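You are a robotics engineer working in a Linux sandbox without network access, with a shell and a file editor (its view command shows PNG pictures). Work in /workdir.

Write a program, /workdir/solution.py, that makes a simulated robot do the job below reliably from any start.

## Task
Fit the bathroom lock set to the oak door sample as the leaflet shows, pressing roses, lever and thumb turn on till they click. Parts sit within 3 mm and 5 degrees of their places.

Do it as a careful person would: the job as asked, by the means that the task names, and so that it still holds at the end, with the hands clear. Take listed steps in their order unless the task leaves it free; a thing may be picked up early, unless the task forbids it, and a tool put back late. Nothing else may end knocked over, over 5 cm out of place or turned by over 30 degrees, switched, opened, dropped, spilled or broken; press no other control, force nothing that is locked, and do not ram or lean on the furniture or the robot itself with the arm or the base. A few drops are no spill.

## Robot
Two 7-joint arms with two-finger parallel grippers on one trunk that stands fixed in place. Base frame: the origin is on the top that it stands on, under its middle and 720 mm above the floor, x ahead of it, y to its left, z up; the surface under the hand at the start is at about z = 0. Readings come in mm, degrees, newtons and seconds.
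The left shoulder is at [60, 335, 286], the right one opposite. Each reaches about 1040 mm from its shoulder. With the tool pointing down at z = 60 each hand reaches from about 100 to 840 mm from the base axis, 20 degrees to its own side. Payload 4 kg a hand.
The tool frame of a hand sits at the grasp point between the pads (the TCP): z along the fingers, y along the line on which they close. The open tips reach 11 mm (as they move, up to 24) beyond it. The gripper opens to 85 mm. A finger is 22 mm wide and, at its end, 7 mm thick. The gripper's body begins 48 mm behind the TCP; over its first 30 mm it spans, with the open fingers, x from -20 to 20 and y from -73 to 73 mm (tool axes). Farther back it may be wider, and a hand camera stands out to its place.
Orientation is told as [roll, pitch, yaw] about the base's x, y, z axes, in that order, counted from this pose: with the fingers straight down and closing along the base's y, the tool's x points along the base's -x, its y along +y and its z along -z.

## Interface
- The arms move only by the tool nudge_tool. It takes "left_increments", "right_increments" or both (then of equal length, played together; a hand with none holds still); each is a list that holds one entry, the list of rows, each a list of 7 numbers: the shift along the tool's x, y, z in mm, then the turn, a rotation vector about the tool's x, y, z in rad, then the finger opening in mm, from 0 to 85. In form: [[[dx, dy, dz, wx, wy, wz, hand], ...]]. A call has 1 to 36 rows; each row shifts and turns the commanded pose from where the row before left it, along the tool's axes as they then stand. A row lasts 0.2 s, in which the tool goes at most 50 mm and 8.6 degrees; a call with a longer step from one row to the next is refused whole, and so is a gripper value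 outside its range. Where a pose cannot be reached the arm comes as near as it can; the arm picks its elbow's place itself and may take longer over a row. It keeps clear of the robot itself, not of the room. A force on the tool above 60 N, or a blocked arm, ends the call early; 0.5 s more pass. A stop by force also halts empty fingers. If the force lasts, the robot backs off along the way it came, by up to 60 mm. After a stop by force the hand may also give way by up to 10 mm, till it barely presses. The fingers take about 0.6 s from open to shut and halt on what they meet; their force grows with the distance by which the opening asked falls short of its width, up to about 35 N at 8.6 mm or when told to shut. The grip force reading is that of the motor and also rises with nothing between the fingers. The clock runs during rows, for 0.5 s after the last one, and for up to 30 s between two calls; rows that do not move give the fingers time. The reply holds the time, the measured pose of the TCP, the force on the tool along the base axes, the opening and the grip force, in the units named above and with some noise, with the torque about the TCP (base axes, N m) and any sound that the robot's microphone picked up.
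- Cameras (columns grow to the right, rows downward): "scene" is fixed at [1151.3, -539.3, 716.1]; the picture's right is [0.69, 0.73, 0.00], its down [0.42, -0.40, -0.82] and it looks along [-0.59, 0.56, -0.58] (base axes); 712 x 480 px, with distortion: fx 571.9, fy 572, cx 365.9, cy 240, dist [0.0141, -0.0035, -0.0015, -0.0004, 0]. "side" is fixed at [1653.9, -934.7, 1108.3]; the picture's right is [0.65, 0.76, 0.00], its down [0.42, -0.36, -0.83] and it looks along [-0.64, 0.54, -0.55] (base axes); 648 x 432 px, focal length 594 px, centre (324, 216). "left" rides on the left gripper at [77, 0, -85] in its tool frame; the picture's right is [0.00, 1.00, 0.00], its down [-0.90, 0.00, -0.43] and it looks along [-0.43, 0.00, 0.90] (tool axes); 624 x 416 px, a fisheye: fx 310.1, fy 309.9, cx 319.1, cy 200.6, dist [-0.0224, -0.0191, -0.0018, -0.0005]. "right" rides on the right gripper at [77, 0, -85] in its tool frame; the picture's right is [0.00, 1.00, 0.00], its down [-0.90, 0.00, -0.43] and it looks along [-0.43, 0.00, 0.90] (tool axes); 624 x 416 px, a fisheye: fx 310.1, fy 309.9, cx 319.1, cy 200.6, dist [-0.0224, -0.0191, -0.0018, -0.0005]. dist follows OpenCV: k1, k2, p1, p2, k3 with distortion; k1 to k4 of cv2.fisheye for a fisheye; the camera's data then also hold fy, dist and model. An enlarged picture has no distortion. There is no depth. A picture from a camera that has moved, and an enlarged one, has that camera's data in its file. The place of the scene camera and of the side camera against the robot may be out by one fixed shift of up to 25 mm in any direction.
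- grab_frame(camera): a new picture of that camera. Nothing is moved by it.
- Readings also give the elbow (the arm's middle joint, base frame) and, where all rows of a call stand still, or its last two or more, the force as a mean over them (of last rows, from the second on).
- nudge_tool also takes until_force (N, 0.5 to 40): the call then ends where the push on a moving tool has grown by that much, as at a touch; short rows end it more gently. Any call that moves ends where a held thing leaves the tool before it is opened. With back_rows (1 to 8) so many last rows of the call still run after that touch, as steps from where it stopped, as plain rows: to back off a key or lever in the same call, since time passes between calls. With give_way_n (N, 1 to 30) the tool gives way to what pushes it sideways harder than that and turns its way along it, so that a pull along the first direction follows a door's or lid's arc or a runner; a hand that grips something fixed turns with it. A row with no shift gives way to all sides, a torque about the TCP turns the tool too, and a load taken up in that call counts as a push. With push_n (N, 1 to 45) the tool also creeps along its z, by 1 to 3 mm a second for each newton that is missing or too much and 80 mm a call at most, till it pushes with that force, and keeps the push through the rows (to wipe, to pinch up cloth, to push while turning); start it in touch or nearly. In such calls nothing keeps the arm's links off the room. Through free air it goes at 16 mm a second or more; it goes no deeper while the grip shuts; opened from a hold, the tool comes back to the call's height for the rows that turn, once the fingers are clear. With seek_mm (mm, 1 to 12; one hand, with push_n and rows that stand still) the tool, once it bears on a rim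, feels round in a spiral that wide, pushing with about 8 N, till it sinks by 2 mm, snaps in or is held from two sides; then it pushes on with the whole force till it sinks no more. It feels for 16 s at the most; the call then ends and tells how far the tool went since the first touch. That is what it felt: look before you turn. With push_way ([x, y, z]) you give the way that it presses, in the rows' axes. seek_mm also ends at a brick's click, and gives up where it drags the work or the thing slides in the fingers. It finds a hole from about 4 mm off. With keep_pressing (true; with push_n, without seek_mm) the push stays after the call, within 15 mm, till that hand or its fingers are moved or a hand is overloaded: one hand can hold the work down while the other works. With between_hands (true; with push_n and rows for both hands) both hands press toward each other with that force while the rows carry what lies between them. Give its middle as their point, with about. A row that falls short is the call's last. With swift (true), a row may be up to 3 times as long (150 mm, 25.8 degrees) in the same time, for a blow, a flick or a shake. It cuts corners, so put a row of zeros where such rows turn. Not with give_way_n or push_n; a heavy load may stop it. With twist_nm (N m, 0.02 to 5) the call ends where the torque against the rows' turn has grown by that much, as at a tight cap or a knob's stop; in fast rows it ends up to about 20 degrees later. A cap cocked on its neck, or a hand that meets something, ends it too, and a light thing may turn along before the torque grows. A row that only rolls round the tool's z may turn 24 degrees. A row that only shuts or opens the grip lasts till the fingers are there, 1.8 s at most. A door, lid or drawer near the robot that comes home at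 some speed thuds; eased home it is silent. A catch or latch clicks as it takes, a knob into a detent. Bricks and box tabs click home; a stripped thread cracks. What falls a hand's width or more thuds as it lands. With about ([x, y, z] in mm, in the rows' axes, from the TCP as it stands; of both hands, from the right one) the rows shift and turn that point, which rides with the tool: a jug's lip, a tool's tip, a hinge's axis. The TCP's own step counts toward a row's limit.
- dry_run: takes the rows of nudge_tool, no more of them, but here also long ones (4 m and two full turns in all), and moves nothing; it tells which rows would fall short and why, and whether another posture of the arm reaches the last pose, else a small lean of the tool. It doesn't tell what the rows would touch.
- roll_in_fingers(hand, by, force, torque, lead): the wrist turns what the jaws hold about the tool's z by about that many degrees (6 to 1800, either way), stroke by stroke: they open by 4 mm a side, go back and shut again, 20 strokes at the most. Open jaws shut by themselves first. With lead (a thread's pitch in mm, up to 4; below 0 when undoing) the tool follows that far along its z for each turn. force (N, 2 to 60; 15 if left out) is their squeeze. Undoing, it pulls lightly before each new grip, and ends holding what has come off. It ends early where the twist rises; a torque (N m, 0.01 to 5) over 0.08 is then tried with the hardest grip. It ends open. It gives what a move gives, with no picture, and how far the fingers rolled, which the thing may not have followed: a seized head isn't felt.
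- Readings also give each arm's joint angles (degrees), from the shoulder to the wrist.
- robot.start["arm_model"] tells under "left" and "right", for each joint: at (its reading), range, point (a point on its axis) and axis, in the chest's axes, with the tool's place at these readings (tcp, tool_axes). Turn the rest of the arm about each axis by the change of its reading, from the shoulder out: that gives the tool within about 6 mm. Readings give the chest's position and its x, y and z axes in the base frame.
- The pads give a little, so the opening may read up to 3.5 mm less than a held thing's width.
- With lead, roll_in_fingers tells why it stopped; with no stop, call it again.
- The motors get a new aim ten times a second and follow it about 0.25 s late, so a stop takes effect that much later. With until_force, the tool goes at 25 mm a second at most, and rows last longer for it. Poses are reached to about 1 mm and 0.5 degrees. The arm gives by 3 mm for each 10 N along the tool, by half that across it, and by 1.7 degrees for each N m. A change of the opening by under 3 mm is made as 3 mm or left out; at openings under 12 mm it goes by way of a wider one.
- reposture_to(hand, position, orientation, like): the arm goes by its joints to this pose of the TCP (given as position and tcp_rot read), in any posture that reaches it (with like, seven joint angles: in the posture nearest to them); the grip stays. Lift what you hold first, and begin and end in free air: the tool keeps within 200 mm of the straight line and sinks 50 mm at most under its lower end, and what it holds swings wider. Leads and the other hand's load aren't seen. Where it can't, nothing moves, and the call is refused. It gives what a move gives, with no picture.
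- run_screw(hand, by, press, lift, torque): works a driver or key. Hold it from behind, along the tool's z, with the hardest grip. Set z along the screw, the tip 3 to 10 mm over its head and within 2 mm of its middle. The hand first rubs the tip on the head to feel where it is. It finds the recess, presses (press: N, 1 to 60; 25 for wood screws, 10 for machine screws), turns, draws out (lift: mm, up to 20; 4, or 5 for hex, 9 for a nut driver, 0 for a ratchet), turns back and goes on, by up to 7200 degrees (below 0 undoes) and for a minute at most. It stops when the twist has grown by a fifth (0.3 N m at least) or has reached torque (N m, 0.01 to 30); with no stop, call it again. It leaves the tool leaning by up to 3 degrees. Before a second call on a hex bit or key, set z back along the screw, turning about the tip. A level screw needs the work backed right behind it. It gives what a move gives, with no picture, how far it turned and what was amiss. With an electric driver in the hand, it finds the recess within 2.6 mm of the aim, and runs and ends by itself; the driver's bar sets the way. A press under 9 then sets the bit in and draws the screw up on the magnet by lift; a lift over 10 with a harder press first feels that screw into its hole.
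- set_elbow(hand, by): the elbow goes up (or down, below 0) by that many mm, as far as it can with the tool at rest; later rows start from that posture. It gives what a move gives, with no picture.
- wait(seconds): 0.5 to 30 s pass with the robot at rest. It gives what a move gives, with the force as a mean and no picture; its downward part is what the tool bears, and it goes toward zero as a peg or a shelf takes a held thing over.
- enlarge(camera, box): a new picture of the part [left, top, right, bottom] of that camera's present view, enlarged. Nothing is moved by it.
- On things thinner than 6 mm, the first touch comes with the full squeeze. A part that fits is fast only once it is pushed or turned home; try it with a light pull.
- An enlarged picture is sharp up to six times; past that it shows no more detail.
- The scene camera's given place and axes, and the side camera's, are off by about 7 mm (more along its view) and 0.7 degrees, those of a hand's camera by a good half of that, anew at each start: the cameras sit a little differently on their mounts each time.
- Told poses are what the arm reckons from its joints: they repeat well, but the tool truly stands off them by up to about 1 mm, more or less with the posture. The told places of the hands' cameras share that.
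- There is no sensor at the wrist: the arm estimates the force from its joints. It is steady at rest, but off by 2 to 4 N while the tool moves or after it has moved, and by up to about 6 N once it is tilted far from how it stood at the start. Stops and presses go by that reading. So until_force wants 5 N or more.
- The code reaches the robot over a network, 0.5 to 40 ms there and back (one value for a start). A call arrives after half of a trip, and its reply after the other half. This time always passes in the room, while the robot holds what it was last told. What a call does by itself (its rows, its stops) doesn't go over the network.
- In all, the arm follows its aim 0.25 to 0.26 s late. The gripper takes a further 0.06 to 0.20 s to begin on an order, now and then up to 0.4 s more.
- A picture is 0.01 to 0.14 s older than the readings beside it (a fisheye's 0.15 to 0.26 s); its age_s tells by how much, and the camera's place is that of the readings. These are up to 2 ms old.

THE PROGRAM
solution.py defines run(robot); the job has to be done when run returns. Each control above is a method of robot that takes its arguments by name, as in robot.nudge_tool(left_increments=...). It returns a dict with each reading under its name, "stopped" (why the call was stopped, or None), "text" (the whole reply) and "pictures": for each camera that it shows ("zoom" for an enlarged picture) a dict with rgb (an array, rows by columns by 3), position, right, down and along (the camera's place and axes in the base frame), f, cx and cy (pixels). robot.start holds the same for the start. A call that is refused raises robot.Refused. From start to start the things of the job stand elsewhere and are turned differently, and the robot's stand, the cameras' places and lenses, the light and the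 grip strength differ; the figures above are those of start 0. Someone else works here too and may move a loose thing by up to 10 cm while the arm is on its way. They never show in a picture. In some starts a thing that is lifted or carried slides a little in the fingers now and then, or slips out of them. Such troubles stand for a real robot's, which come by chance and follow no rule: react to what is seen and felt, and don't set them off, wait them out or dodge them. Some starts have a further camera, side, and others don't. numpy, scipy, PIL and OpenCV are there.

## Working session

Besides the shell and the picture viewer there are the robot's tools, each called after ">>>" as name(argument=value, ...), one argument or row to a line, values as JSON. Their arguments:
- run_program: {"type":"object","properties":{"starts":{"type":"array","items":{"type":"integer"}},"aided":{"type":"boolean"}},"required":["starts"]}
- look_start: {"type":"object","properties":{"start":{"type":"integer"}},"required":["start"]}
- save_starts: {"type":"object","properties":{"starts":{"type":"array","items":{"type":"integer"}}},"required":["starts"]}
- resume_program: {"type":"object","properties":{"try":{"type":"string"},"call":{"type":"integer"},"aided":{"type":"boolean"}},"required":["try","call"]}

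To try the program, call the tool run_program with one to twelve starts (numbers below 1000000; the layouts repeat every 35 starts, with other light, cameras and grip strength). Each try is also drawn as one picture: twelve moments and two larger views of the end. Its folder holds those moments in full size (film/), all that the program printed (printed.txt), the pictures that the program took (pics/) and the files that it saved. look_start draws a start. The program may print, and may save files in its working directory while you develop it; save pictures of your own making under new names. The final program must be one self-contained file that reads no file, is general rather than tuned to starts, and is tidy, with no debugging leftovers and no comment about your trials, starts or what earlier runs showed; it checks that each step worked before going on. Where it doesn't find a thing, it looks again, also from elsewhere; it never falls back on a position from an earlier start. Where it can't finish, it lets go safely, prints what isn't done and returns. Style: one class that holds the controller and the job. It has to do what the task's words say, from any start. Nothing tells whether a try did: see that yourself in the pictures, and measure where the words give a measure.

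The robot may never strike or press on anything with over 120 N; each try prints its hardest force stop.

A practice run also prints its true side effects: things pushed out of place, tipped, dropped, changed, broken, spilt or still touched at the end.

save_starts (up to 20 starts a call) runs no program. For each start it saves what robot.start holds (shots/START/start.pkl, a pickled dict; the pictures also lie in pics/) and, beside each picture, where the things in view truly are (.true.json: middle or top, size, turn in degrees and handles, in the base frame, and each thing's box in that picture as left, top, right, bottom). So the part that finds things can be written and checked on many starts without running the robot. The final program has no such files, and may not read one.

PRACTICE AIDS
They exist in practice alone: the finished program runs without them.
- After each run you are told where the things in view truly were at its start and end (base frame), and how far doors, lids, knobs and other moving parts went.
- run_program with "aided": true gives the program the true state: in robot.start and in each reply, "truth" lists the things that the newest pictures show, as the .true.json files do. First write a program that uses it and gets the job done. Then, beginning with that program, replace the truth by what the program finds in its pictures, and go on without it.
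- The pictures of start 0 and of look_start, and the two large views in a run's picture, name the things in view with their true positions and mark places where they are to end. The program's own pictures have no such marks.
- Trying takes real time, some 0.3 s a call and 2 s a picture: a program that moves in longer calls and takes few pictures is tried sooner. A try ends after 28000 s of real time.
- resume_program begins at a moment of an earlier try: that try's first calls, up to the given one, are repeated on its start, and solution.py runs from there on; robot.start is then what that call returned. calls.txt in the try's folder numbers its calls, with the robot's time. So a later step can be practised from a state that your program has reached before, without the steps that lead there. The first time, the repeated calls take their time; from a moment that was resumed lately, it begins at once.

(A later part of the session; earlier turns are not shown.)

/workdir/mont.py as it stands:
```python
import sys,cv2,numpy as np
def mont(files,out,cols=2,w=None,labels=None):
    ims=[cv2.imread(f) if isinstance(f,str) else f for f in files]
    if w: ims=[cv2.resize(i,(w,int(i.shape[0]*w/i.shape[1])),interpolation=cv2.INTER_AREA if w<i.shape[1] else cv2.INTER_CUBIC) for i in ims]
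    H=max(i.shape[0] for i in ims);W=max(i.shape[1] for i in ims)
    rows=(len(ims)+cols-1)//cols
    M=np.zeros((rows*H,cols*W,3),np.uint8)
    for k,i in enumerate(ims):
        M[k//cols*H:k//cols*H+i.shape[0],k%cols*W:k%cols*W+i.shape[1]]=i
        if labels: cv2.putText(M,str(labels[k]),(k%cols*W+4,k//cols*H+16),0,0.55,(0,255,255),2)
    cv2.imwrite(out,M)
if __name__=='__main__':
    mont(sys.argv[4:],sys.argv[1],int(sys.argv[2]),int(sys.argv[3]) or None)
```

```bash
cd /workdir && cat src/65_parts.py src/70_handle.py
```

```text
    def get_bearings(self):
        """Finds the door sample, how the cameras sit, the leaflet's stand and the parts."""
        views = [self.find_door()]
        for hand, margin in (('right', 30), ('left', 22)):
            self.margin = margin
            self.calibrate(hand, views)
        self.parts = {name: self.door @ m for name, m in SPINDLE_RACK.items()}
        self.rest('left')
        scene = self.photo('scene', moved(self.door, (80, 60, 40)), 560)
        x, match = fit(STATION, [scene], lambda x, v: inv(v.camera @ twist(x)) @ self.door,
                       (18, 18, 18, 0.7, 0.7, 0.7), (40, 25, 12, 6, 3, 2))
        self.fixes['scene'], scene.camera = twist(x), scene.camera @ twist(x)
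        self.scene_agrees = match > 0.33
        leaflet, match = find_leaflet(views[:1] + [scene] * self.scene_agrees, self.door)
        self.leaflet = leaflet if match > 0.22 else None
        self.survey()

    def read(self, view):
        return read_metal(view, self.door, self.furniture())

    def nearest_hand(self, point):
        return min(HANDS, key=lambda hand: norm(point - self.chains[hand].points[1]))

    def survey(self):
        """Looks over the whole worktop for the loose parts."""
        spots = moved(self.door, SURVEY + self.random.normal(0, (25, 25, 0), np.shape(SURVEY)) * (self.surveys > 0))
        leans = ((0, 15, 30, 42), (30, 42), (20, 50))[self.surveys % 3]
        self.surveys += 1
        views = []
        for hand in HANDS:
            self.rest(OTHER[hand])
            for spot in spots:
                if self.nearest_hand(spot) == hand:
                    with suppress(Setback):
                        views.append(self.read(self.look(hand, spot, 240, (380, 430), leans)))
        if self.scene_agrees:
            self.rest(HANDS[-1])
            views.append(self.read(self.photo('scene', moved(self.door, (20, 0, 20)), 520)))
        held = [load.name for load in self.loads.values() if load]
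        self.parts = {n: m for n, m in self.parts.items() if n in (*self.fitted, *SPINDLE_RACK, *held)}
        self.identify(views)
        for colour in {shape_of(name).colour for name in SEATS if name not in self.parts}:
            patches = [unclaimed(patch, self.parts) for patch in metal_spots(views, self.door, colour)]
            for patch in [patch for patch in patches if len(patch) > 20][:4]:
                if any(shape_of(name).colour == colour for name in SEATS if name not in self.parts):
                    with suppress(Setback):
                        self.identify(self.close_views(patch.mean(0) + 15 * Z, 120))

    def identify(self, views):
        missing = [name for name in SEATS if name not in self.parts]
        self.parts = identify(missing, self.parts, views, self.door, self.furniture(), self.random, self.surveys > 1)

    def close_views(self, point, radius, without=(), targets=None):
        """Two looks at the point from different sides."""
        first = self.nearest_hand(point)
        for hand in (first, OTHER[first]):
            views = []
            with suppress(Setback):
                self.rest(OTHER[hand])
                for leans in ((0, 15, 30, 45), (30, 45)):
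                    view = self.look(hand, point, radius, (230, 280), leans, earlier=views, without=without, targets=targets)
                    views.append(self.read(view))
                return views
        raise Setback('neither hand can get a look at it')

    def locate(self, name):
        """Finds from close by exactly how a loose part lies."""
        model, guess = shape_of(name), self.parts[name]
        middle = moved(guess, model.middle)
        views = self.close_views(middle, model.radius + 40, [name])
        if name in SPINDLE_RACK and abs(guess[2, 2]) > 0.97:
            self.parts[name], match = fit_pose(model, views, guess, (1, 1, 1, 0.7, 0.7, 1), (2.5, 1.2, 0.7), self.furniture())
            if match > 0.2:
                return
        spots = middle * (1, 1, 0) + floor_at(self.door, middle) * Z + self.random.normal(0, (12, 12, 0), (50, 3))
        lean = 180 if guess[2, 2] < 0.85 else model.lean
        found = settle(model, views, guess, self.furniture()), search(model, views, spots, self.random, self.furniture(), lean)
        score, part = max(found, key=rating)
        self.parts[name] = bedded(model, part, self.furniture() + [TABLE])
        if score < SURE + 0.08 * (name in SPINDLE_RACK):
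            self.forget(name)
            raise Setback('it is no longer where it was')

    def fixed_solids(self):
        return self.furniture() + solids_of({name: self.parts[name] for name in self.fitted})

    def anchored(self, view, point):
        """The view with its camera shifted so that the door sample, near the point, is where it is known to be."""
        rims = [ROSE.edges + np.r_[SEATS[n][:3, 3], [0] * 10] for n in self.fitted if n.endswith('rose')]
        solids = DOOR.solids + solids_of({name: SEATS[name] for name in self.fitted})
        sample_piece = SimpleNamespace(solids=solids, edges=np.concatenate([DOOR.edges] + rims), middle=moved(inv(self.door), point))
        loads = [s for h, load in self.loads.items() if load for s in placed(self.load_pose(h), shape_of(load.name).solids)]
        view.slack = 0.1
        door, match = fit_pose(sample_piece, [view], self.door, (1, 1, 1, 0.15, 0.15, 0.15), (3, 1.5, 0.8, 0.6), loads)
        if match > 0.25:
            view.camera = self.door @ inv(door) @ view.camera
        view.slack = 0.2 if match > 0.25 else 1.0
        return view

    def in_seat(self, name, views):
        """The pose on the way into its seat in which the part best explains the views, and how well it shows there."""
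        model, seat, screens = shape_of(name), self.door @ SEATS[name], self.fixed_solids()
        guesses = [seat @ pose(-short * model.way - out * Y) for short in np.arange(0, min(model.depth, 50), 1.5)
                   for out in ((0, 2, 4) if name in THROUGH else (0,))]
        likely = sorted(guesses[1:] + [self.parts.get(name, seat)], key=lambda m: -evidence(model, views, m, screens, 1.0))
        found = [fit_pose(model, views, m, (1, 1, 1, 1, 1, 2), (2.5, 1.2, 0.7), screens)[0] for m in [seat] + likely[:4]]
        part = max(found, key=lambda m: evidence(model, views, m, screens))
        votes = support(model, views, part, screens)
        return part, votes.sum() / (len(votes) + 10)

    def examine(self, name):
        """Looks at the part's seat, and tells whether the part is in it or on the way in. An empty
        mortise has the edges of a flush faceplate, so that counts only for one that was pushed there."""
        model, seat = shape_of(name), self.door @ SEATS[name]
        pushed = name in self.parts and self.offset(name)[0] < 2 * FLUSH
        targets = moved(seat, thinned(model.points, 150))
        targets = targets[distance(self.fixed_solids(), targets) > 1]
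        point = moved(seat, -6 * Y) if name in TUBES else targets.mean(0)
        views = self.close_views(point, 90, [name], targets)
        self.parts[name], shown = self.in_seat(name, [self.anchored(view, point) for view in views])
        flush = name in TUBES and self.offset(name)[0] < FLUSH
        if not (pushed if flush else shown > (0.17 if pushed else 0.25)):
            self.forget(name)
        return name in self.parts

    def forget(self, name):
        self.parts.pop(name, None)

    # ------------------------------------------------------------ choosing how to hold a part

    def resting(self, hand):
        return self.arm_solids(hand, self.rest_posture(hand))

    def ways_in(self, hand, *stages):
        """Posture and cost for tool poses from which the arm can go straight on through the later stages."""
        other = self.resting(OTHER[hand])
        first, cost = self.postures(hand, stages[0], other)
        q = first
        for start, goal in zip(stages, stages[1:]):
            q, good = follow(self.chains[hand], q, start, goal)
            cost = np.where(good & (self.arm_room(hand, q, other) > 10), cost, np.inf)
        return first, cost + 0.5 * strain(self.chains[hand], q)

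    def seatings(self, hand, name, grips, width):
        """For each grip: the posture above the seat from which the part can be fitted, and its cost."""
        model, seat = shape_of(name), self.door @ SEATS[name]
        shorts = np.array([self.let_go_at(name, grip, width) for grip in grips])
        ends = np.array([seat @ pose(-max(short, 4) * model.way) @ grip for grip, short in zip(grips, shorts)])
        hovers = seat @ pose(-(model.depth + HOVER) * model.way) @ grips
        obstacles = self.furniture() + self.things(name)
        room = np.min([hand_gap(tools, gap, obstacles) for tools, gap in (
            (ends, width), (ends, width + RELEASE), ((ends + hovers) / 2, width), (hovers, width))], 0)
        q, cost = self.ways_in(hand, shift(z=STANDOFF) @ hovers, hovers, ends)
        return q, np.where((room > 1) & (shorts < 42), cost + ramp(room, 4, 1), np.inf)

    @staticmethod
    def let_go_at(name, grip, width):
        """How far short of its seat a part is when the fingers have to let it go."""
        if name not in TUBES:
            return 0.0
        points = moved(grip, hand_skin(round(width)))
        return points[points[:, 2] < DOOR_TOP - MORTISE_Z + 5, 1].max(initial=0) + 4

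    def pick_options(self, name, options, margin=1.2):
        """Of the pairs of symmetry and grasp, the cheapest ones with which a hand can lift the part."""
        part, obstacles = self.parts[name], self.furniture() + self.things(name)
        options = sorted(options, key=lambda option: option[1].cost)
        tools = np.reshape([part @ symmetry @ g.pose for symmetry, g in options], (-1, 4, 4))
        tips = np.array([[(x, k * (g.width / 2 + 9), tip_reach(g.width)) for x in (-11, 11) for k in (1, -1)] for _, g in options])
        possible = (tools[:, 2, 2] < -0.5) & (carried(tools, tips.reshape(-1, 4, 3))[..., 2].min(1) > margin - 0.4)
        plans, rooms = [], {}
        for hand in HANDS:
            wrists = moved_by_each(tools, -310 * Z) - self.chains[hand].points[1]
            free = []
            for k in np.flatnonzero(possible & (norm(wrists, axis=1) < 728)):
                grasp = options[k][1]
                if k not in rooms:
                    rooms[k] = (grasp.fits or pads_only(name, grasp)) and approach_room(tools[k], grasp.width, obstacles, margin)
                free += [k] * bool(rooms[k])
                if len(free) == 150:
                    break
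            if free:
                q, cost = self.ways_in(hand, tools[free] @ shift(z=-LOOK_FROM), tools[free], shift(z=LIFT) @ tools[free])
                for k, posture, effort in zip(free, q, cost):
                    (symmetry, grasp), (opening, room) = options[k], rooms[k]
                    effort += grasp.cost + 2 * ramp(room, 8, 1) + 2 * ramp(opening - grasp.width, 16, 8) + 3 * (1 + tools[k, 2, 2])
                    plans.append(SimpleNamespace(hand=hand, q=posture, tool=tools[k], symmetry=symmetry, grasp=grasp,
                                                 opening=opening, cost=effort))
        return sorted((plan for plan in plans if np.isfinite(plan.cost)), key=lambda plan: plan.cost)

    def plan_pick(self, name, to_fit=True):
        """How the part is best picked up: in a grasp that fits it, else in one that the other hand
        can take it from, else in any grasp that lets it be laid down in the open."""
        fitting = fitting_grasps(name)
        seat_costs = {hand: dict(zip(map(id, fitting), self.seatings(hand, name, np.array([g.pose for g in fitting]), fitting[0].width)[1]))
                      for hand in HANDS}
        direct = self.pick_options(name, product(shape_of(name).symmetries, fitting))
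        best = min(((p.cost + to_fit * min(seat_costs[p.hand][id(p.grasp)], RELAY), p) for p in direct),
                   key=rating, default=(np.inf, None))
        if best[0] < HANDOVER + 1:
            return best[1]
        for count, margin in ((1200, 1.2), (4000, 1.05), (4000, 0.2)):
            rough = self.pick_options(name, [(np.eye(4), g) for g in rough_grasps(name, self.parts[name], self.random, count)], margin)
            if direct or rough:
                break
        for plan in sorted(direct + rough, key=lambda p: p.cost):
            total = plan.cost + to_fit * RELAY
            if to_fit and plan.cost + HANDOVER < best[0]:
                total = min([total] + [plan.cost + HANDOVER + cost + seat_costs[OTHER[plan.hand]][id(g)]
                                       for cost, _, g in takeovers(name, plan.grasp.pose, plan.grasp.width)])
            best = min(best, (total, plan), key=rating)
        return best[1]

    def meet(self, hand, relatives, costs, retreat=False):
        """Brings the hand into the open so that the other can take one of the poses relative to it,
        and the other hand to there or, for a handover, to LOOK_FROM before it. Tells which pose."""
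        other, count = OTHER[hand], 200
        picks = self.random.integers(len(relatives), size=count)
        tools = []
        for relative in relatives[picks]:
            across = Z - relative[:3, 2] + relative[:3, 3] / 300
            midway = frame(relative[:3, 3] / 2, Z + relative[:3, 2] + 0.1 * unit(np.cross(across, X + 0.1 * Y)), across)
            place = self.random.uniform((330, -170, 220), (540, 130, 340))
            swivel = twist(np.r_[0, 0, 0, self.random.normal(0, (12, 14, 28))])
            tools.append(frame(place, -Z, -Y if hand == 'left' else Y) @ swivel @ inv(midway))
        tools = np.array(tools)
        partners = tools @ relatives[picks]
        back = shift(z=-LOOK_FROM * retreat)
        q, cost = self.ways_in(hand, tools, tools @ back)
        others_q, others_cost = self.ways_in(other, partners @ back, partners)
        room = np.minimum(self.hand_room(hand, tools, []), self.hand_room(other, partners @ back, []))
        cost = np.where(room > 30, cost + others_cost + np.array(costs)[picks], np.inf)
        for k in np.argsort(cost)[:30]:
            if np.isfinite(cost[k]) and self.arm_room(other, others_q[k:k + 1], self.arm_solids(hand, q[k]))[0] > 30:
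                self.rest(other)
                self.travel(hand, q[k], tools[k])
                self.travel(other, others_q[k], partners[k] @ back)
                return picks[k]
        raise Setback('the hands find no place to meet')

    # ------------------------------------------------------------ holding

    def load_pose(self, hand):
        return self.tool(hand) @ self.loads[hand].pose

    def holds(self, hand, width):
        return max(width - 5, 2) < self.gap(hand) < width + 3.5

    def grip(self, hand, name, part, grasp):
        """Shuts the fingers on a part that is in the given pose."""
        self.jaws(hand, 0)
        if not self.holds(hand, grasp.width):
            self.jaws(hand, spread_for(max(self.gap(hand), grasp.width), 5))
            raise Setback('the fingers did not get it')
        self.pushes = 0
        self.loads[hand] = SimpleNamespace(name=name, pose=clamped(inv(self.tool(hand)) @ part, grasp), width=grasp.width,
                                           lean=self.tool(hand), flat=grasp.fits or name in (*TUBES, *THROUGH), turned=False, setbacks=0)

    def let_go(self, hand, opening=None):
        load = self.loads[hand]
        self.parts[load.name], self.loads[hand] = self.load_pose(hand), None
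        self.jaws(hand, opening or load.width + RELEASE)

    def withdraw(self, hand, way):
        """Goes back into free air from wherever the hand has got to."""
        goal = pose(way) @ self.tool(hand)
        reply = self.rows(hand, [goal], 20)
        self.aims[hand] = self.tool(hand)
        if reply['stopped']:
            raise Setback(f"the {hand} hand was stopped: {reply['stopped']}")

    def check_load(self, hand, views):
        """Sees from two sides how the part lies in the fingers now; it may have slid or swung between the pads."""
        load, model = self.loads[hand], shape_of(self.loads[hand].name)
        if not self.holds(hand, load.width):
            raise Setback('it has slipped in the fingers')
        pads, screens = self.tool(hand) @ shift(z=tip_reach(load.width) - 6), self.fixed_solids()
        before, rocking = self.load_pose(hand), 0.1 if load.flat else 2.0

        def slipped(part, six):
            return pads @ twist(six) @ inv(pads) @ part

        def merit(part, seen, tolerance):
            slip = untwist(inv(pads) @ part @ inv(before) @ pads)
            return evidence(model, seen, part, screens, tolerance) - norm(slip * (1.5, 3, 1.2, 1, 0.8, 1))

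        def fitted_from(start):
            x, _ = fit(model, views, lambda x, v: inv(v.camera) @ slipped(start, x), (3, 0.7, 3, rocking, 4, rocking), (3, 1.5, 0.7), screens)
            part, seen = slipped(start, x), shifted(views, x[6:])
            return merit(part, seen, 0.45), part, seen

        guesses = [slipped(before, six) for six in self.random.laplace(0, (3, 0, 4, 0, 7, 0), (180, 6))]
        best = max(map(fitted_from, [before] + sorted(guesses, key=lambda m: -merit(m, views, 1.6))[:6]), key=rating)
        for six in self.random.normal(0, (1.5, 0, 2, 0, 2.5, 0), (7, 6)):
            best = max(best, fitted_from(slipped(best[1], six)), key=rating)
        score, part, seen = best
        if min(support(model, [view], part, screens).sum() for view in seen) < 8 or score < 5:
            raise Setback('it does not show in the fingers')
        load.pose = inv(self.tool(hand)) @ part

    def two_views(self, hand):
        """The held part as the cameras of both hands see it."""
        model = shape_of(self.loads[hand].name)
        views = [self.photo(h, moved(self.load_pose(hand), model.middle), model.radius + 20) for h in (hand, OTHER[hand])]
        views[1].slack = 1.5
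        return views

    def pick(self, name, plan):
        hand, model = plan.hand, shape_of(name)
        self.rest(OTHER[hand])
        self.travel(hand, plan.q, plan.tool @ shift(z=-LOOK_FROM))
        view = self.read(self.photo(hand, moved(self.parts[name], model.middle), model.radius + 25))
        part, match = fit_pose(model, [view], self.parts[name], (1.2, 1.2, 1.2, 1.5, 1.5, 1.5), (3, 1.5, 0.8), self.furniture())
        if match < 0.13:
            raise Setback('it is not where it was')
        tool = pose((part - self.parts[name])[:3] @ np.r_[model.middle, 1] * (1, 1, 0.5)) @ plan.tool
        self.jaws(hand, plan.opening)
        try:
            self.move(hand, tool @ shift(z=-35))
            left = self.probe(hand, tool)
            if left > 3.5:
                raise Setback('the fingers met something on the way to it')
            if left:
                self.withdraw(hand, 1.3 * Z)
            self.grip(hand, name, part @ plan.symmetry, plan.grasp)
        except Setback:
            self.withdraw(hand, -LOOK_FROM * tool[:3, 2])
            raise
        self.move(hand, *(shift(z=z) @ self.aims[hand] for z in (4, 12, LIFT)), step=20)

    def hand_over(self, giver, options):
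        taker, load = OTHER[giver], self.loads[giver]
        model = shape_of(load.name)
        self.jaws(taker, spread_for(options[0][2].width, 12))
        choice = self.meet(giver, np.array([load.pose @ s @ g.pose for _, s, g in options]), [o[0] for o in options], True)
        _, symmetry, grasp = options[choice]
        views = self.two_views(giver)
        self.check_load(giver, views)
        views[0].slack, views[1].slack = 1.5, 0.2
        part = fit_pose(model, views, self.load_pose(giver), (1.5, 1.5, 1.5, 0.5, 0.5, 0.5), (2, 1, 0.6))[0]
        tool = part @ symmetry @ grasp.pose
        self.jaws(taker, spread_for(grasp.width, 6))
        try:
            self.move(taker, tool @ shift(z=-LOOK_FROM + 20), tool @ shift(z=-40))
            if self.probe(taker, tool) > 3:
                raise Setback('the second hand met something')
            self.grip(taker, load.name, part @ symmetry, grasp)
        except Setback:
            self.withdraw(taker, -LOOK_FROM * tool[:3, 2])
            raise
        self.let_go(giver, load.width + 14)
        self.loads[taker].lean = DOWN
        self.withdraw(giver, -LOOK_FROM * self.tool(giver)[:3, 2])

    def find_lugs(self, hand):
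        """Shows a rose's underside to the other hand's camera, to see how its lugs are turned."""
        other, load = OTHER[hand], self.loads[hand]
        to_tool = inv(self.mounts[other] @ self.fixes[other] @ turn(X, 8))
        centre = load.pose[:3, 3]
        sights = [unit(k * X - 0.8 * load.pose[:3, 2]) for k in (1, -1)]
        relatives = [frame(centre + 215 * s, -s, Y) @ turn(Z, a) @ to_tool for s in sights for a in range(0, 360, 45)]
        self.meet(hand, np.array(relatives), np.zeros(len(relatives)))
        views = self.two_views(hand)
        self.check_load(hand, views)
        view = views[1]
        part = fit_pose(ROSE, [view], self.load_pose(hand), (2, 2, 2, 1, 1, 0.01))[0]
        rough, dark = onto_lugs([view], part)
        view.slack = 0.1
        lugs, match = max((fit_pose(ROSE.lugs, [view], rough @ turn(Z, a), (1, 1, 1, 0.3, 0.3, 4), (2, 1.2, 0.7, 0.5))
                           for a in range(-12, 13, 4)), key=itemgetter(1))
        if dark < LUG_DARKNESS or match < 0.2:
            raise Setback('its lugs do not show')
        load.pose, load.turned = load.pose @ turn(Z, heading_of(inv(part) @ lugs)), True

    def put_down(self, hand):
        """Lays what the hand holds on a free part of the table."""
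        load, model = self.loads[hand], shape_of(self.loads[hand].name)
        spots = moved(self.door, ground((-450, 500), (-300, 250), 0, 40).reshape(-1, 3))
        columns = [s for h in HANDS for s in self.column(h)]
        room = distance(self.furniture() + self.things() + columns + placed(self.door, [APRON]), spots + 10 * Z) - model.radius
        spots = spots[np.argsort(norm(spots - (400, 0, 0), axis=1) - 10 * np.minimum(room, 55))[:12]]
        tools = []
        for spot, heading in product(spots, range(0, 360, 45)):
            tool = turn(Z, heading) @ pose(axes=load.lean[:3, :3])
            lowest = min(moved(tool @ load.pose, model.points)[:, 2].min(), moved(tool, hand_skin(round(load.width)))[:, 2].min())
            tools.append(pose(spot - moved(tool @ load.pose, model.middle) * (1, 1, 0) - lowest * Z) @ tool)
        tools = np.array(tools)
        q, cost = self.ways_in(hand, shift(z=LIFT) @ tools, tools)
        cost[hand_gap(tools, load.width + RELEASE, self.furniture() + self.things() + columns) < 8] = np.inf
        best = cost.argmin()
        if not np.isfinite(cost[best]):
            raise Setback('there is no place to lay it down')
        self.rest(OTHER[hand])
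        self.travel(hand, q[best], shift(z=LIFT) @ tools[best])
        self.move(hand, shift(z=25) @ tools[best])
        self.probe(hand, shift(z=-3) @ tools[best], 5)
        self.let_go(hand)
        self.withdraw(hand, LIFT * Z)
```

```bash
cd /workdir && cat src/80_job.py dev/debug.py
```

```text
    # ------------------------------------------------------------ fitting a held part

    def align(self, hand, name):
        """Brings the part before its seat, by what both hands' cameras see of it and of the door. Gives the last views."""
        model, load, seat = shape_of(name), self.loads[hand], self.door @ SEATS[name]
        hover, mouth = seat @ pose(-(model.depth + HOVER) * model.way), moved(seat, model.nose - model.depth * model.way)
        self.move(hand, shift(z=15) @ hover @ inv(load.pose), step=25)
        path = [s for m in (hover, seat) for s in placed(m @ inv(load.pose), fingers(spread_for(load.width, 6)) + PALM)]
        self.face(OTHER[hand], (mouth + moved(hover, model.middle)) / 2, (250, 300), (45, 57, 68), along=self.tool(hand)[:3, 1],
                  keep_clear=path, targets=np.r_[moved(hover, thinned(model.points, 40)), [mouth]])
        for _ in range(5):
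            middle = (mouth + 2 * moved(self.load_pose(hand), model.middle)) / 3
            views = [self.anchored(self.photo(h, middle, 100), mouth) for h in (hand, OTHER[hand])]
            self.check_load(hand, views)
            if not suits_fitting(name, inv(load.pose), load.width):
                raise Setback('it has shifted in the fingers')
            off, turned = apart(self.load_pose(hand), hover)
            self.move(hand, hover @ inv(load.pose), step=25)
            if off < 3 and turned < 2.5:
                return views
        raise Setback('it does not stay in line with its seat')

    def spindle_top(self, name, views, screens):
        """Where the top of a seated spindle is; it has some play."""
        model, seat = shape_of(name), self.door @ SEATS[name]
        screens = screens + self.furniture() + self.things(name)
        spindle, match = fit_pose(model, views, seat, (0.5, 0.5, 0.3, 1.5, 1.5, 3), (2.5, 1.2, 0.7), screens)
        return moved(spindle if match > 0.2 else seat, model.length * Z)

    def short_of(self, hand, goal, way):
        return (goal - self.tool(hand))[:3, 3] @ way

    def past(self, hand, goal, way, beyond):
        """The commanded pose carried on along the way, until it is that far beyond the goal."""
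        return pose(((goal - self.aims[hand])[:3, 3] @ way + beyond) * way) @ self.aims[hand]

    def seek(self, hand, way):
        """Lets the tool feel its way in from a rim."""
        self.call('nudge_tool', **{hand + '_increments': [[[0.0] * 6 + [float(self.openings[hand])]] * 3]},
                  push_n=9, seek_mm=4, push_way=(way @ self.tool(hand)[:3, :3]).tolist())
        self.aims[hand] = self.tool(hand)

    def slide_in(self, hand, goal, way, play):
        """Moves along the way to the goal, feeling past rims. Tells how far it stays short."""
        left = np.inf
        for _ in range(3):
            self.probe(hand, self.past(hand, goal, way, play / 2), 1.5 * play)
            before, left = left, self.short_of(hand, goal, way)
            if left < play or left > before - 1.5 or self.click():
                break
            self.seek(hand, way)
        return self.short_of(hand, goal, way)

    def press(self, hand, goal, way, forces):
        """Presses toward the goal ever harder, until there is a click."""
        for force in forces:
            if not self.click():
                self.feel(hand, self.past(hand, goal, way, 0.5 * force + 6), force, 1.5)

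    def insert(self, hand, q, symmetry):
        """Puts a held part into its seat as far as the fingers can take it, and lets go."""
        load = self.loads[hand]
        name, model, seat = load.name, shape_of(load.name), self.door @ SEATS[load.name]
        load.pose = load.pose @ symmetry
        way, hover = self.door[:3, :3] @ model.way, seat @ pose(-(model.depth + HOVER) * model.way)
        self.rest(OTHER[hand])
        self.travel(hand, q, shift(z=STANDOFF) @ hover @ inv(load.pose))
        try:
            views = self.align(hand, name)
            grip = inv(load.pose)
            self.sounds.clear()
            self.home.discard(THROUGH.get(name))
            if name in CLICKING:
                top = self.spindle_top(CLICKING[name], views, placed(self.load_pose(hand), model.solids))
                threaded = pose(top - 5 * Z, seat[:3, :3]) @ grip
                self.move(hand, shift(z=9) @ threaded, step=25)
                if self.slide_in(hand, threaded, way, 1.5) > 2.5:
                    raise Setback('it does not go over its spindle')
                self.feel(hand, pose(((threaded - seat @ grip)[:3, 3] @ way + 1.5) * way) @ seat @ grip, TOUCH)
            released = seat @ pose(-self.let_go_at(name, grip, load.width) * model.way)
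            goal = released @ grip
            left = self.slide_in(hand, goal, way, 3.0 if name in CLICKING else 1.5)
            if left > 3.5 and not self.click():
                raise Setback(f'it stops {left:.0f} mm short')
        except Setback:
            self.withdraw(hand, min(self.short_of(hand, hover @ inv(load.pose), way), 0) * way)
            self.withdraw(hand, STANDOFF * Z)
            raise
        if name in CLICKING:
            self.press(hand, goal, way, (14, 26))
        self.let_go(hand)
        self.parts[name] = pose(-left * way) @ released
        if name in CLICKING and self.click():
            self.arrived(name)
        self.withdraw(hand, STANDOFF * Z)

    # ------------------------------------------------------------ pushing a part home with the fingertips

    def offset(self, name):
        """How far the part is short of its seat, how far beside the way there, and how far turned."""
        model, found = shape_of(name), []
        for symmetry in model.symmetries:
            off = untwist(inv(self.door @ SEATS[name]) @ self.parts[name] @ symmetry)
            off[5] *= not name.endswith('rose')
            short = -off[:3] @ model.way
            found.append((short, norm(off[:3] + short * model.way), norm(off[3:])))
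        return min(found, key=lambda entry: entry[2])

    def at_seat(self, name):
        short, beside, turned = self.offset(name)
        return -8 < short < shape_of(name).depth and beside < 8 and turned < 20

    def started(self, name):
        """Whether the part is so far in that a push takes it home."""
        short, beside, turned = self.offset(name)
        return -8 < short < (48 if name in TUBES else 20 if name in THROUGH else 7) and beside < 5 and turned < 12

    def arrived(self, name):
        self.parts[name] = self.door @ SEATS[name]
        self.home.add(name)

    def push(self, name):
        """Pushes a part until it clicks or, if it has no catch, until it is felt to be in its place."""
        model, seat = shape_of(name), self.door @ SEATS[name]
        way, (gap, tips, forces) = self.door[:3, :3] @ model.way, model.pushed
        ends = np.array([seat @ frame(tips, -Z, k * X) @ shift(z=-tip_reach(max(gap, 2))) for k in (1, -1)])
        befores = pose(-(max(self.offset(name)[0], 0) + RUN_UP) * way) @ ends
        aboves = shift(z=STANDOFF) @ befores
        blocked = np.where(hand_gap(befores, gap, self.furniture() + self.things(name)) > 1, 0, np.inf)
        plans = [(cost + blocked[k] + apart(self.tool(hand), aboves[k])[0] / 200, hand, k, q) for hand in HANDS if not self.loads[hand]
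                 for k, (q, cost) in enumerate(zip(*self.ways_in(hand, aboves, befores, ends)))]
        cost, hand, k, q = min(plans, key=rating)
        if not np.isfinite(cost):
            raise Setback(f'no hand can get behind the {name}')
        self.rest(OTHER[hand])
        self.travel(hand, q, aboves[k])
        self.jaws(hand, gap)
        try:
            if self.probe(hand, befores[k]) > 2:
                raise Setback(f'the fingers met something before the {name}')
            if self.probe(hand, pose(7 * way) @ ends[k], 9):
                self.press(hand, ends[k], way, forces)
            left = self.short_of(hand, ends[k], way)
        finally:
            self.withdraw(hand, -8 * way)
            self.withdraw(hand, STANDOFF * Z)
        self.parts[name] = pose(-left * way) @ seat
        if not (self.click() if name in CLICKING else abs(left) < 2):
            raise Setback(f'the {name} does not go home')
        self.arrived(name)

    # ------------------------------------------------------------ the job

    def take(self, name):
        """Picks the part up, or first makes room for that."""
        if not self.at_seat(name):
            self.locate(name)
        plan = self.plan_pick(name)
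        if plan:
            return self.pick(name, plan)
        point = moved(self.parts[name], shape_of(name).middle)
        others = {n: distance(placed(m, shape_of(n).solids), point) for n, m in self.parts.items() if n not in (name, *self.fitted)}
        if min(others.values(), default=np.inf) > 90:
            raise Setback('the fingers cannot get at it')
        self.clear_away(min(others, key=others.get))

    def in_the_way(self, name):
        """A loose part that lies where this one has to pass, if there is one."""
        model, seat, grasp = shape_of(name), self.door @ SEATS[name], fitting_grasps(name)[0]
        points = np.r_[model.points, moved(grasp.pose, hand_skin(grasp.width + 12))]
        swept = np.concatenate([moved(seat @ pose(-short * model.way), points) for short in np.arange(0, model.depth + HOVER + 5, 12)])
        return next((n for n, m in self.parts.items() if n not in (name, *self.fitted)
                     and clearance(placed(m, shape_of(n).solids), swept, 10).min() < 2.5), None)

    def clear_away(self, name):
        self.locate(name)
        plan = self.plan_pick(name, to_fit=False)
        if plan is None:
            raise Setback(f'the {name} is in the way')
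        self.pick(name, plan)
        self.put_down(plan.hand)

    def bring(self, hand):
        """Takes a held part one step on: to its seat if the grip suits, or else into a better grip."""
        load = self.loads[hand]
        model = shape_of(load.name)
        if not self.holds(hand, load.width):
            raise Setback('it has slipped in the fingers')
        grips = np.array([inv(load.pose @ symmetry) for symmetry in model.symmetries])
        suits = np.array([suits_fitting(load.name, grip, load.width) for grip in grips])
        if suits.any() and load.name.endswith('rose') and not load.turned:
            return self.find_lugs(hand)
        if suits.any():
            q, cost = self.seatings(hand, load.name, grips, load.width)
            cost = np.where(suits, cost + 0.5 * (np.arange(len(cost)) > 0), np.inf)
            if np.isfinite(cost.min()):
                return self.insert(hand, q[cost.argmin()], model.symmetries[cost.argmin()])
        options = takeovers(load.name, grips[0], load.width)[:8]
        if options:
            later = self.seatings(OTHER[hand], load.name, np.array([g.pose for _, _, g in options]), options[0][2].width)[1]
            options = [(cost + more, s, g) for (cost, s, g), more in zip(options, later) if np.isfinite(more)]
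        if options:
            return self.hand_over(hand, options)
        self.put_down(hand)

    def advance(self, name):
        """Does the next thing that the part needs."""
        holder = next((hand for hand in HANDS if self.loads[hand]), None)
        if disturbed := next((n for n in self.fitted if n not in self.home), None):
            self.push(disturbed)
        elif holder:
            (self.bring if self.loads[holder].name == name else self.put_down)(holder)
        elif blocker := self.in_the_way(name):
            self.clear_away(blocker)
        elif name not in self.parts:
            self.survey()
            if name not in self.parts and not self.examine(name):
                raise Setback('it is nowhere to be seen')
        elif self.started(name) and self.pushes < 3:
            self.pushes += 1
            self.push(name)
        else:
            self.take(name)

    def recover(self, name):
        """After a setback: takes empty hands out of the way, lays down a part that is badly held, looks at the seat."""
        for hand in sorted(HANDS, key=lambda h: bool(self.loads[h])):
            with suppress(Setback):
                if load := self.loads[hand]:
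                    load.setbacks += 1
                    if load.setbacks > 1 or not self.holds(hand, load.width):
                        self.put_down(hand)
                else:
                    self.rest(hand)
        if not any(self.loads.values()) and name in self.parts and name not in self.home and self.at_seat(name):
            with suppress(Setback):
                self.examine(name)

    def fit_part(self, name):
        self.sounds.clear()
        self.pushes = setbacks = 0
        for _ in range(40):
            try:
                self.advance(name)
            except Setback as setback:
                print(f'{name}: {setback}')
                self.recover(name)
                setbacks += 1
            if self.home >= {name, *self.fitted}:
                return self.fitted.append(name)
            if setbacks == 12:
                break
        raise Setback(f'The {name} could not be fitted.')

    def work(self):
        try:
            self.get_bearings()
            for name in SEATS:
                self.fit_part(name)
        except Setback as setback:
            print(setback)
        for hand in HANDS:
            try:
                if self.loads[hand]:
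                    self.put_down(hand)
                if self.door is not None:
                    self.rest(hand)
            except Setback as setback:
                print(setback)
        undone = [name for name in SEATS if name not in self.fitted]
        print('Not fitted: ' + ', '.join(undone) if undone else 'The lock set is fitted.')


def run(robot):
    LockFitter(robot).work()


import pickle, time, traceback, os
np.set_printoptions(suppress=True, precision=1, linewidth=250)
KIND = {'tubular latch': 'latch', 'tubular bolt': 'bolt', 'door rose': 'rose', 'lever handle': 'lever', 'thumb turn': 'thumb turn', 'thick spindle': 'thick spindle', 'thin spindle': 'thin spindle'}
def slim(v):
    return dict(rgb=cv2.imencode('.jpg', v.rgb, [cv2.IMWRITE_JPEG_QUALITY, 97, cv2.IMWRITE_JPEG_SAMPLING_FACTOR, cv2.IMWRITE_JPEG_SAMPLING_FACTOR_444])[1], **{k: x for k, x in vars(v).items() if k not in ('rgb', 'blurs', 'screens', 'metal')}, screens=[tuple(s) for s in v.screens])
class Debug(LockFitter):
    calls, depth, shots = 0, 0, 0
    def log(s, *a):
        with open('log.txt', 'a') as f: print('%4.0f c%d%s' % (s.now['t'], s.calls, ' ' * s.depth), *a, file=f)
    def call(s, control, **k):
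        try: r = LockFitter.call(s, control, **k)
        except Refusal as e: s.log('REFUSED', e, *([k['hand'], s.joints(k['hand']), np.array(k['like']), s.joints(OTHER[k['hand']])] if 'like' in k else [])); raise
        except Setback as e: s.calls += 1; s.log('  > LOST', control, str(s.now.get('heard')), e); raise
        s.calls += 1
        if r.get('truth') and control == 'enlarge': s.truth = r['truth']
        if r.get('heard') or (r.get('stopped') and 'as much as was asked' not in r['stopped']):
            s.log('  >', control, r.get('heard') or '', '|', str(r.get('stopped')).split(';')[0][-70:])
        return r
    def photo(s, c, p, r):
        v = LockFitter.photo(s, c, p, r)
        v.truth, v.number = getattr(s, 'truth', []), s.shots
        os.makedirs('views', exist_ok=True)
        pickle.dump(dict(view=slim(v), door=s.door, leaflet=s.leaflet, parts=dict(s.parts), fitted=list(s.fitted), tools={h: s.tool(h) for h in HANDS}, loads={h: l and dict(vars(l)) for h, l in s.loads.items()}, point=p, stack=[f.name for f in traceback.extract_stack() if f.name in TRACED]), open('views/%03d.pkl' % s.shots, 'wb'))
        s.shots += 1
        return v
    def err(s, name, m):
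        sh = shape_of(name); c = moved(m, sh.middle)
        ts = [t for t in getattr(s, 'truth', []) if t['name'] in KIND and SHAPES[KIND[t['name']]] is sh and 'centre' in t]
        if not ts: return ''
        t = min(ts, key=lambda t: norm(c - t['centre']))
        return 'err %s tilt %.0f/%.0f yaw %.0f' % (c - t['centre'], np.degrees(np.arccos(np.clip(m[2, 2], -1, 1))), t.get('tilt', 0), (heading_of(m) - t['yaw'] + 90) % 180 - 90)
    def save(s):
        pickle.dump({k: v for k, v in vars(s).items() if k not in ('robot', 'now', 'cameras')} | {'cameras': {n: slim(v) for n, v in s.cameras.items()}}, open('state%d.pkl' % s.calls, 'wb'))
    def after(s, n, a, r, before):
        if n == 'check_load':
            l = s.loads[a[0]]; sup = [support(shape_of(l.name), [v], s.load_pose(a[0]), s.fixed_solids()) for v in a[1]]
            return 'sup %s change %s gap %.1f %s' % (' '.join('%.0f/%d' % (x.sum(), len(x)) for x in sup), untwist(inv(pose(l.pose[:3, 3])) @ l.pose @ inv(before) @ pose(l.pose[:3, 3])), s.gap(a[0]), s.err(l.name, s.load_pose(a[0])))
        if n in ('locate', 'examine') and a[0] in s.parts: return '%s %s %s' % ('sc%.2f' % LAST['score'] if n == 'locate' else '', np.array(s.offset(a[0])) if r else '', s.err(a[0], s.parts[a[0]]))
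        if n == 'in_seat': return 'shown %.2f' % r[1]
        if n == 'pick': return 'm%.2f' % LAST['match']
        if n == 'survey': return ' '.join('%s%s' % (k[:7], moved(inv(s.door) @ m, shape_of(k).middle).round()) for k, m in s.parts.items() if k not in s.fitted) + ' ERR ' + ' '.join('%.0f' % norm(np.array(e.split('[')[1].split(']')[0].split(), float)) if (e := s.err(k, m)) else '?' for k, m in s.parts.items() if k not in s.fitted)
        if n == 'plan_pick': return r and '%s cost %.1f lean %.0f w%d open %d fits %s' % (r.hand, r.cost, np.degrees(np.arccos(-r.tool[2, 2])), r.grasp.width, r.opening, r.grasp.fits)
        if n == 'spindle_top': return moved(inv(s.door @ SEATS[a[0]]), r)
        if n == 'find_lugs': return s.err(s.loads[a[0]].name, s.load_pose(a[0]))
        if n in ('feel', 'seek'): return '%s %s F %s' % ('%.0fN' % a[2] if n == 'feel' else '', 'short %s' % ((inv(s.door) @ a[1])[:3, 3] - (inv(s.door) @ s.tool(a[0]))[:3, 3]) if n == 'feel' else 'went %s' % ((inv(s.door) @ s.tool(a[0]))[:3, 3] - (inv(s.door) @ before)[:3, 3]), np.array(s.now[a[0] + '_contact_force']))
        if n == 'grip': return 'gap %.1f' % s.gap(a[0])
        if n == 'push': return 'left %.1f' % s.last_short
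        if n == 'get_bearings': return 'door %s %.1f scene %s leaflet %s' % (s.door[:3, 3], heading_of(s.door), s.scene_agrees, s.leaflet is not None)
        return '%.2f' % r if isinstance(r, (float, np.floating)) else r if isinstance(r, bool) else ''
    def short_of(s, *a):
        s.last_short = LockFitter.short_of(s, *a); return s.last_short
LAST = dict(match=0, score=0)
real_fit_pose, real_settle = fit_pose, settle
def fit_pose(*a, **k):
    r = real_fit_pose(*a, **k); LAST['match'] = r[1]; return r
def settle(*a, **k):
    r = real_settle(*a, **k); LAST['score'] = max(LAST['score'], r[0]); return r
TRACED = 'get_bearings calibrate survey locate examine in_seat plan_pick pick hand_over find_lugs put_down insert push align spindle_top slide_in seek feel check_load grip clear_away fit_part'.split()
def traced(n):
    f = getattr(LockFitter, n)
    def g(s, *a, **k):
        before = s.loads[a[0]].pose if n == 'check_load' else s.tool(a[0]) if n == 'seek' else None
        if n == 'locate': LAST['score'] = 0
        words = ' '.join(x for x in a if isinstance(x, str)); first = s.shots
        if n in ('fit_part', 'insert', 'hand_over', 'find_lugs'): s.save()
        s.depth += 1
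        try: r = f(s, *a, **k)
        except Setback as e: s.depth -= 1; s.log('!!', n, words, e); raise
        s.depth -= 1
        if n == 'feel' and not r: return r
        s.log(n, words, 'v%d-%d' % (first, s.shots - 1) if s.shots > first else '', s.after(n, a, r, before))
        return r
    setattr(Debug, n, g)
for n_ in TRACED:
    if hasattr(LockFitter, n_): traced(n_)
def run(robot):
    s = Debug(robot)
    try: s.work()
    except Exception: s.log(traceback.format_exc()); print(traceback.format_exc()[-600:])
    s.log('END cpu %.0f' % time.process_time())
```

```bash
cd /workdir && cat dev/dv.py dev/t16.py dev/show.py dev/sub.py; ls runs | tail -30; df -h /workdir | tail -1; free -m
```

```text
import json,glob,sys,time,pickle,os
sys.path.insert(0,'/workdir')
exec(compile(''.join(open(_f).read() for _f in sorted(glob.glob('/workdir/src/*.py'))),'/workdir/dev/all.py','exec'));open('/workdir/dev/all.py','w').write(''.join(open(_f).read() for _f in sorted(glob.glob('/workdir/src/*.py'))))
from mont import mont
np.set_printoptions(suppress=True,precision=2,linewidth=200)
def load(f,fix=np.eye(4)):
    c=json.load(open(f.replace('.png','.json')));c['rgb']=cv2.imread(f)[...,::-1].copy()
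    v=as_view(c,told_camera(c)@fix);v.name=f;return v
def draw(v,items,scale=1,crop=False):
    im=cv2.resize(v.rgb[...,::-1].copy(),None,fx=scale,fy=scale,interpolation=cv2.INTER_CUBIC)
    for model,M,*col in items:
        tc=inv(v.camera)@M
        p,t,_=visible_edges(model,inv(tc)[:3,3],placed(inv(M),v.screens))
        for u in pixels(v,moved(tc,p)):
            if np.abs(u).max()<3000: cv2.circle(im,tuple((((u+.5)*scale-.5)*16).astype(int)),14,col[0] if col else (0,255,0),-1,cv2.LINE_AA,4)
    return im
def mk(solids,edges,**k):
    return SimpleNamespace(solids=solids,edges=np.concatenate(edges),middle=np.zeros(3),**k)
def dimfit(make,d0,views,place,spread,reaches=(3,1.5,1,.8,.6),dsig=1.5):
    "make(dims)->model; alternates edge search with a joint solve for dims and x"
    names=list(d0);d=np.array([d0[n] for n in names],float);x=np.zeros(len(spread));nx=len(x);nd=len(d)
    sl=np.zeros(2*len(views))
    for reach in reaches:
      for rep in range(2):
        model=make(SimpleNamespace(**dict(zip(names,d))))
        P=lambda x,sl,k: shift(*sl[2*k:2*k+2])@place(x,views[k])
        prior=np.r_[spread,[dsig]*nd,[v.slack for v in views for _ in 'xy']]**-2.0
        N=np.diag(prior);g=prior*np.r_[x,d-np.array(list(d0.values())),sl];sc=[]
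        alts=[]
        for j in range(nd):
            dd=d.copy();dd[j]+=1e-4;alts.append(make(SimpleNamespace(**dict(zip(names,dd)))).edges)
        for k,v in enumerate(views):
            m=P(x,sl,k);e=find_edges(model,v,m,reach)
            if e is None: continue
            rows=(e.planes[:,:,None]*np.c_[e.points,np.ones(len(e.points))][:,None]).reshape(-1,12)
            misses=(rows@m[:3].ravel())[:,None]+e.offsets;soft=max(reach*(.5,.3)[rep],.9*e.pixel)
            votes=e.strength/(1+(misses/soft)**2)**2;b=votes.argmax(1);i=np.arange(len(b));miss,vote=misses[i,b],votes[i,b]
            J=np.zeros((len(b),len(prior)))
            for j in range(nx): J[:,j]=rows@(P(x+1e-3*np.eye(nx)[j],sl,k)-m)[:3].ravel()/1e-3
            E=model.edges[e.index];side=(e.points-E[:,:3])/np.maximum(E[:,12:],1e-9)
            for j in range(nd):
                if len(alts[j])!=len(model.edges): continue
                D=(alts[j][e.index]-E)/1e-4;J[:,nx+j]=(e.planes*((D[:,:3]+side*D[:,12:])@m[:3,:3].T)).sum(1)
            J[:,nx+nd+2*k:nx+nd+2*k+2]=e.planes[:,:2]
            W=J.T*vote/(1.5*soft)**2;N+=W@J;g+=W@miss;sc.append(vote.mean())
        s=np.linalg.solve(N,g);x-=s[:nx];d-=s[nx:nx+nd];sl-=s[nx+nd:]
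    sd=np.sqrt(np.diag(inv(N)))
    print('x',x,'match',np.round(sc,2),'slack',sl)
    print('  '.join('%s=%.2f(%.2f)'%(n,a,b) for n,a,b in zip(names,d,sd[nx:])))
    return x,make(SimpleNamespace(**dict(zip(names,d)))),[P(x,sl,k) for k in range(len(views))]
def truth(st):
    th={}
    for s in (st%35,st%35+35):
        for f in glob.glob(f'/workdir/shots/{s}/pics/*.true.json'):
            for t in json.load(open(f))['things']: th[(t['name'],tuple(t['centre']))]=t
    return [th[k] for k in sorted(th)]
def true_door(st):
    t=[t for t in truth(st) if t['name']=='thin spindle'][0]
    return shift(*t['centre'][:2])@turn(Z,t['yaw'])@shift(325,0)
def unslim(d):
    v=SimpleNamespace(**d);v.rgb=cv2.imdecode(d['rgb'],1);v.blurs={};v.screens=[Solid(*s) for s in d['screens']];return v
DATA={int(f.split('start')[1].split('/')[0]):f for f in sorted(glob.glob('/workdir/runs/0[12][90]_start*/data.pkl'))}
def data(st):
    D=pickle.load(open(DATA[st],'rb'))
    for k in ('cal','survey'): D[k]=[unslim(v) for v in D[k]]
    D['scene']=unslim(D['scene']);D['close']=[(t,p,[unslim(v) for v in vs]) for t,p,vs in D['close']]
    return SimpleNamespace(**D)
bgr=lambda v:v.rgb[...,::-1].copy()
KIND={'tubular latch':'latch','tubular bolt':'bolt','door rose':'rose','lever handle':'lever','thumb turn':'thumb turn','thick spindle':'thick spindle','thin spindle':'thin spindle'}
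def furn(D): return placed(D.door,FIXTURES+LADDER)+placed(D.leaflet,LEAFLET.solids)+MAST+[BEHIND]
def err(t,m):
    sh=SHAPES[KIND[t['name']]];e=moved(m,sh.middle)-t['centre'];tilt=np.degrees(np.arccos(np.clip(m[2,2],-1,1)))
    return e,tilt-t['tilt'],(heading_of(m)-t['yaw']+90)%180-90
def crop(v,items,p,r=75,size=200):
    c=project(v,np.array(p,float));h=r*v.f/norm(p-v.camera[:3,3]);k=size/(2*h)
    w=SimpleNamespace(**vars(v));w.rgb=cv2.warpAffine(v.rgb,np.array([[k,0,size/2-k*c[0]],[0,k,size/2-k*c[1]]]),(size,size),flags=cv2.INTER_CUBIC);w.f=v.f*k;w.centre=(v.centre-c)*k+size/2
    return draw(w,items)
def rec(run,k):
    R=SimpleNamespace(**pickle.load(open(glob.glob(f'/workdir/runs/{run}')[0]+'/views/%03d.pkl'%k,'rb')));R.view=unslim(R.view);R.held={h:(l['name'],R.tools[h]@l['pose']) for h,l in R.loads.items() if l};return R
def grid(ims,cols,out='v/a.png',size=None):
    if size: ims=[cv2.resize(i,(size,int(size*i.shape[0]/i.shape[1])),interpolation=cv2.INTER_AREA) for i in ims]
    H,W=max(i.shape[0] for i in ims),max(i.shape[1] for i in ims);o=np.zeros((H*-(-len(ims)//cols),W*cols,3),np.uint8)
    for k,i in enumerate(ims): o[k//cols*H:k//cols*H+i.shape[0],k%cols*W:k%cols*W+i.shape[1]]=i
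    cv2.imwrite('/workdir/'+out,o)
def label(im,t): return cv2.putText(im,str(t),(4,18),0,.55,(255,255,0),2)
def fitter(R):
    s=LockFitter.__new__(LockFitter);s.door,s.leaflet,s.parts,s.fitted=R.door,R.leaflet,dict(R.parts),list(R.fitted)
    s.loads={h:(SimpleNamespace(**l) if l else None) for h,l in R.loads.items()};s.tool=lambda h:R.tools[h];s.random=np.random.default_rng(0)
    return s
def votes(v,model,m,screens=(),size=500,reach=.7):
    e=find_edges(model,v,inv(v.camera)@m,reach,screens);k=size/max(v.rgb.shape[:2]);im=cv2.resize(bgr(v),None,fx=k,fy=k,interpolation=cv2.INTER_AREA)
    if e is None: return im
    soft=np.maximum(.22*reach,e.blur);w=(e.strength/(1+(e.offsets/soft)**2)**2).max(1)
    for u,a in zip(project(v,moved(m,e.points)),w): cv2.circle(im,tuple((((u+.5)*k-.5)*16).astype(int)),16,(0,int(min(255,a*500)),int(max(0,255-a*500))),-1,cv2.LINE_AA,4)
    return label(im,'%.2f'%w.mean())
# index of all saved views by their stack
exec(open('/workdir/dev/dv.py').read())
def index(run):
    f=f'/workdir/runs/{run}/index.pkl';n=len(glob.glob(f'/workdir/runs/{run}/views/*.pkl'))
    if not os.path.exists(f) or len(pickle.load(open(f,'rb')))!=n:
        pickle.dump([pickle.load(open(f'/workdir/runs/{run}/views/%03d.pkl'%k,'rb'))['stack'] for k in range(n)],open(f,'wb'))
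    return pickle.load(open(f,'rb'))
def runs(pat='02[2-9]*'): return sorted(os.path.basename(os.path.dirname(d)) for p in pat.split(',') for d in glob.glob(f'/workdir/runs/{p}/views'))
def pairs(what,pat='02[2-9]*'):
    for run in runs(pat):
        I=index(run);k=0
        while k<len(I)-1:
            if I[k] and I[k][-1]==what and I[k+1]==I[k]: yield run,k;k+=2
            else: k+=1
# show.py SIZE COLS [-o] run:k,k,k ...   (-o: overlay held part and known parts)
exec(open('/workdir/dev/dv.py').read())
size,cols=map(int,sys.argv[1:3]);ims=[]
for a in sys.argv[3:]:
    if a=='-o': continue
    run,ks=a.split(':')
    for k in ks.split(','):
        R=rec(run.replace('_','_start'),int(k));v=R.view;items=[(shape_of(n),m) for n,m in {**R.parts,**dict(R.held.values())}.items()] if '-o' in sys.argv else []
        s=size/max(v.rgb.shape[:2]);w=SimpleNamespace(**vars(v));w.rgb=cv2.resize(v.rgb,None,fx=s,fy=s,interpolation=cv2.INTER_AREA);w.f=v.f*s;w.centre=(v.centre+.5)*s-.5
        ims.append(label(draw(w,items),run+':'+k))
grid(ims,cols)
def sub(f,a,b):
    s=open(f).read();assert s.count(a)==1,(f,a,s.count(a));open(f,'w').write(s.replace(a,b))
def cut(f,a,b,new):
    "replace from marker a up to (not including) marker b"
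    s=open(f).read();i=s.index(a);j=s.index(b,i) if b else len(s);open(f,'w').write(s[:i]+new+s[j:])
020_start19
020_start2
020_start22
020_start24
020_start26
020_start3
020_start30
020_start5
020_start8
021_start0
021_start12
021_start14
022_start0
022_start1
022_start12
022_start14
022_start5
022_start7
023_start0
023_start1
023_start10
023_start12
023_start14
023_start2
023_start3
023_start4
023_start6
023_start7
023_start8
023_start9
/dev/vda        252G  3.6G   78G   5% /
               total        used        free      shared  buff/cache   available
Mem:            3984         359        3291          13         559        3625
Swap:              0           0           0
```

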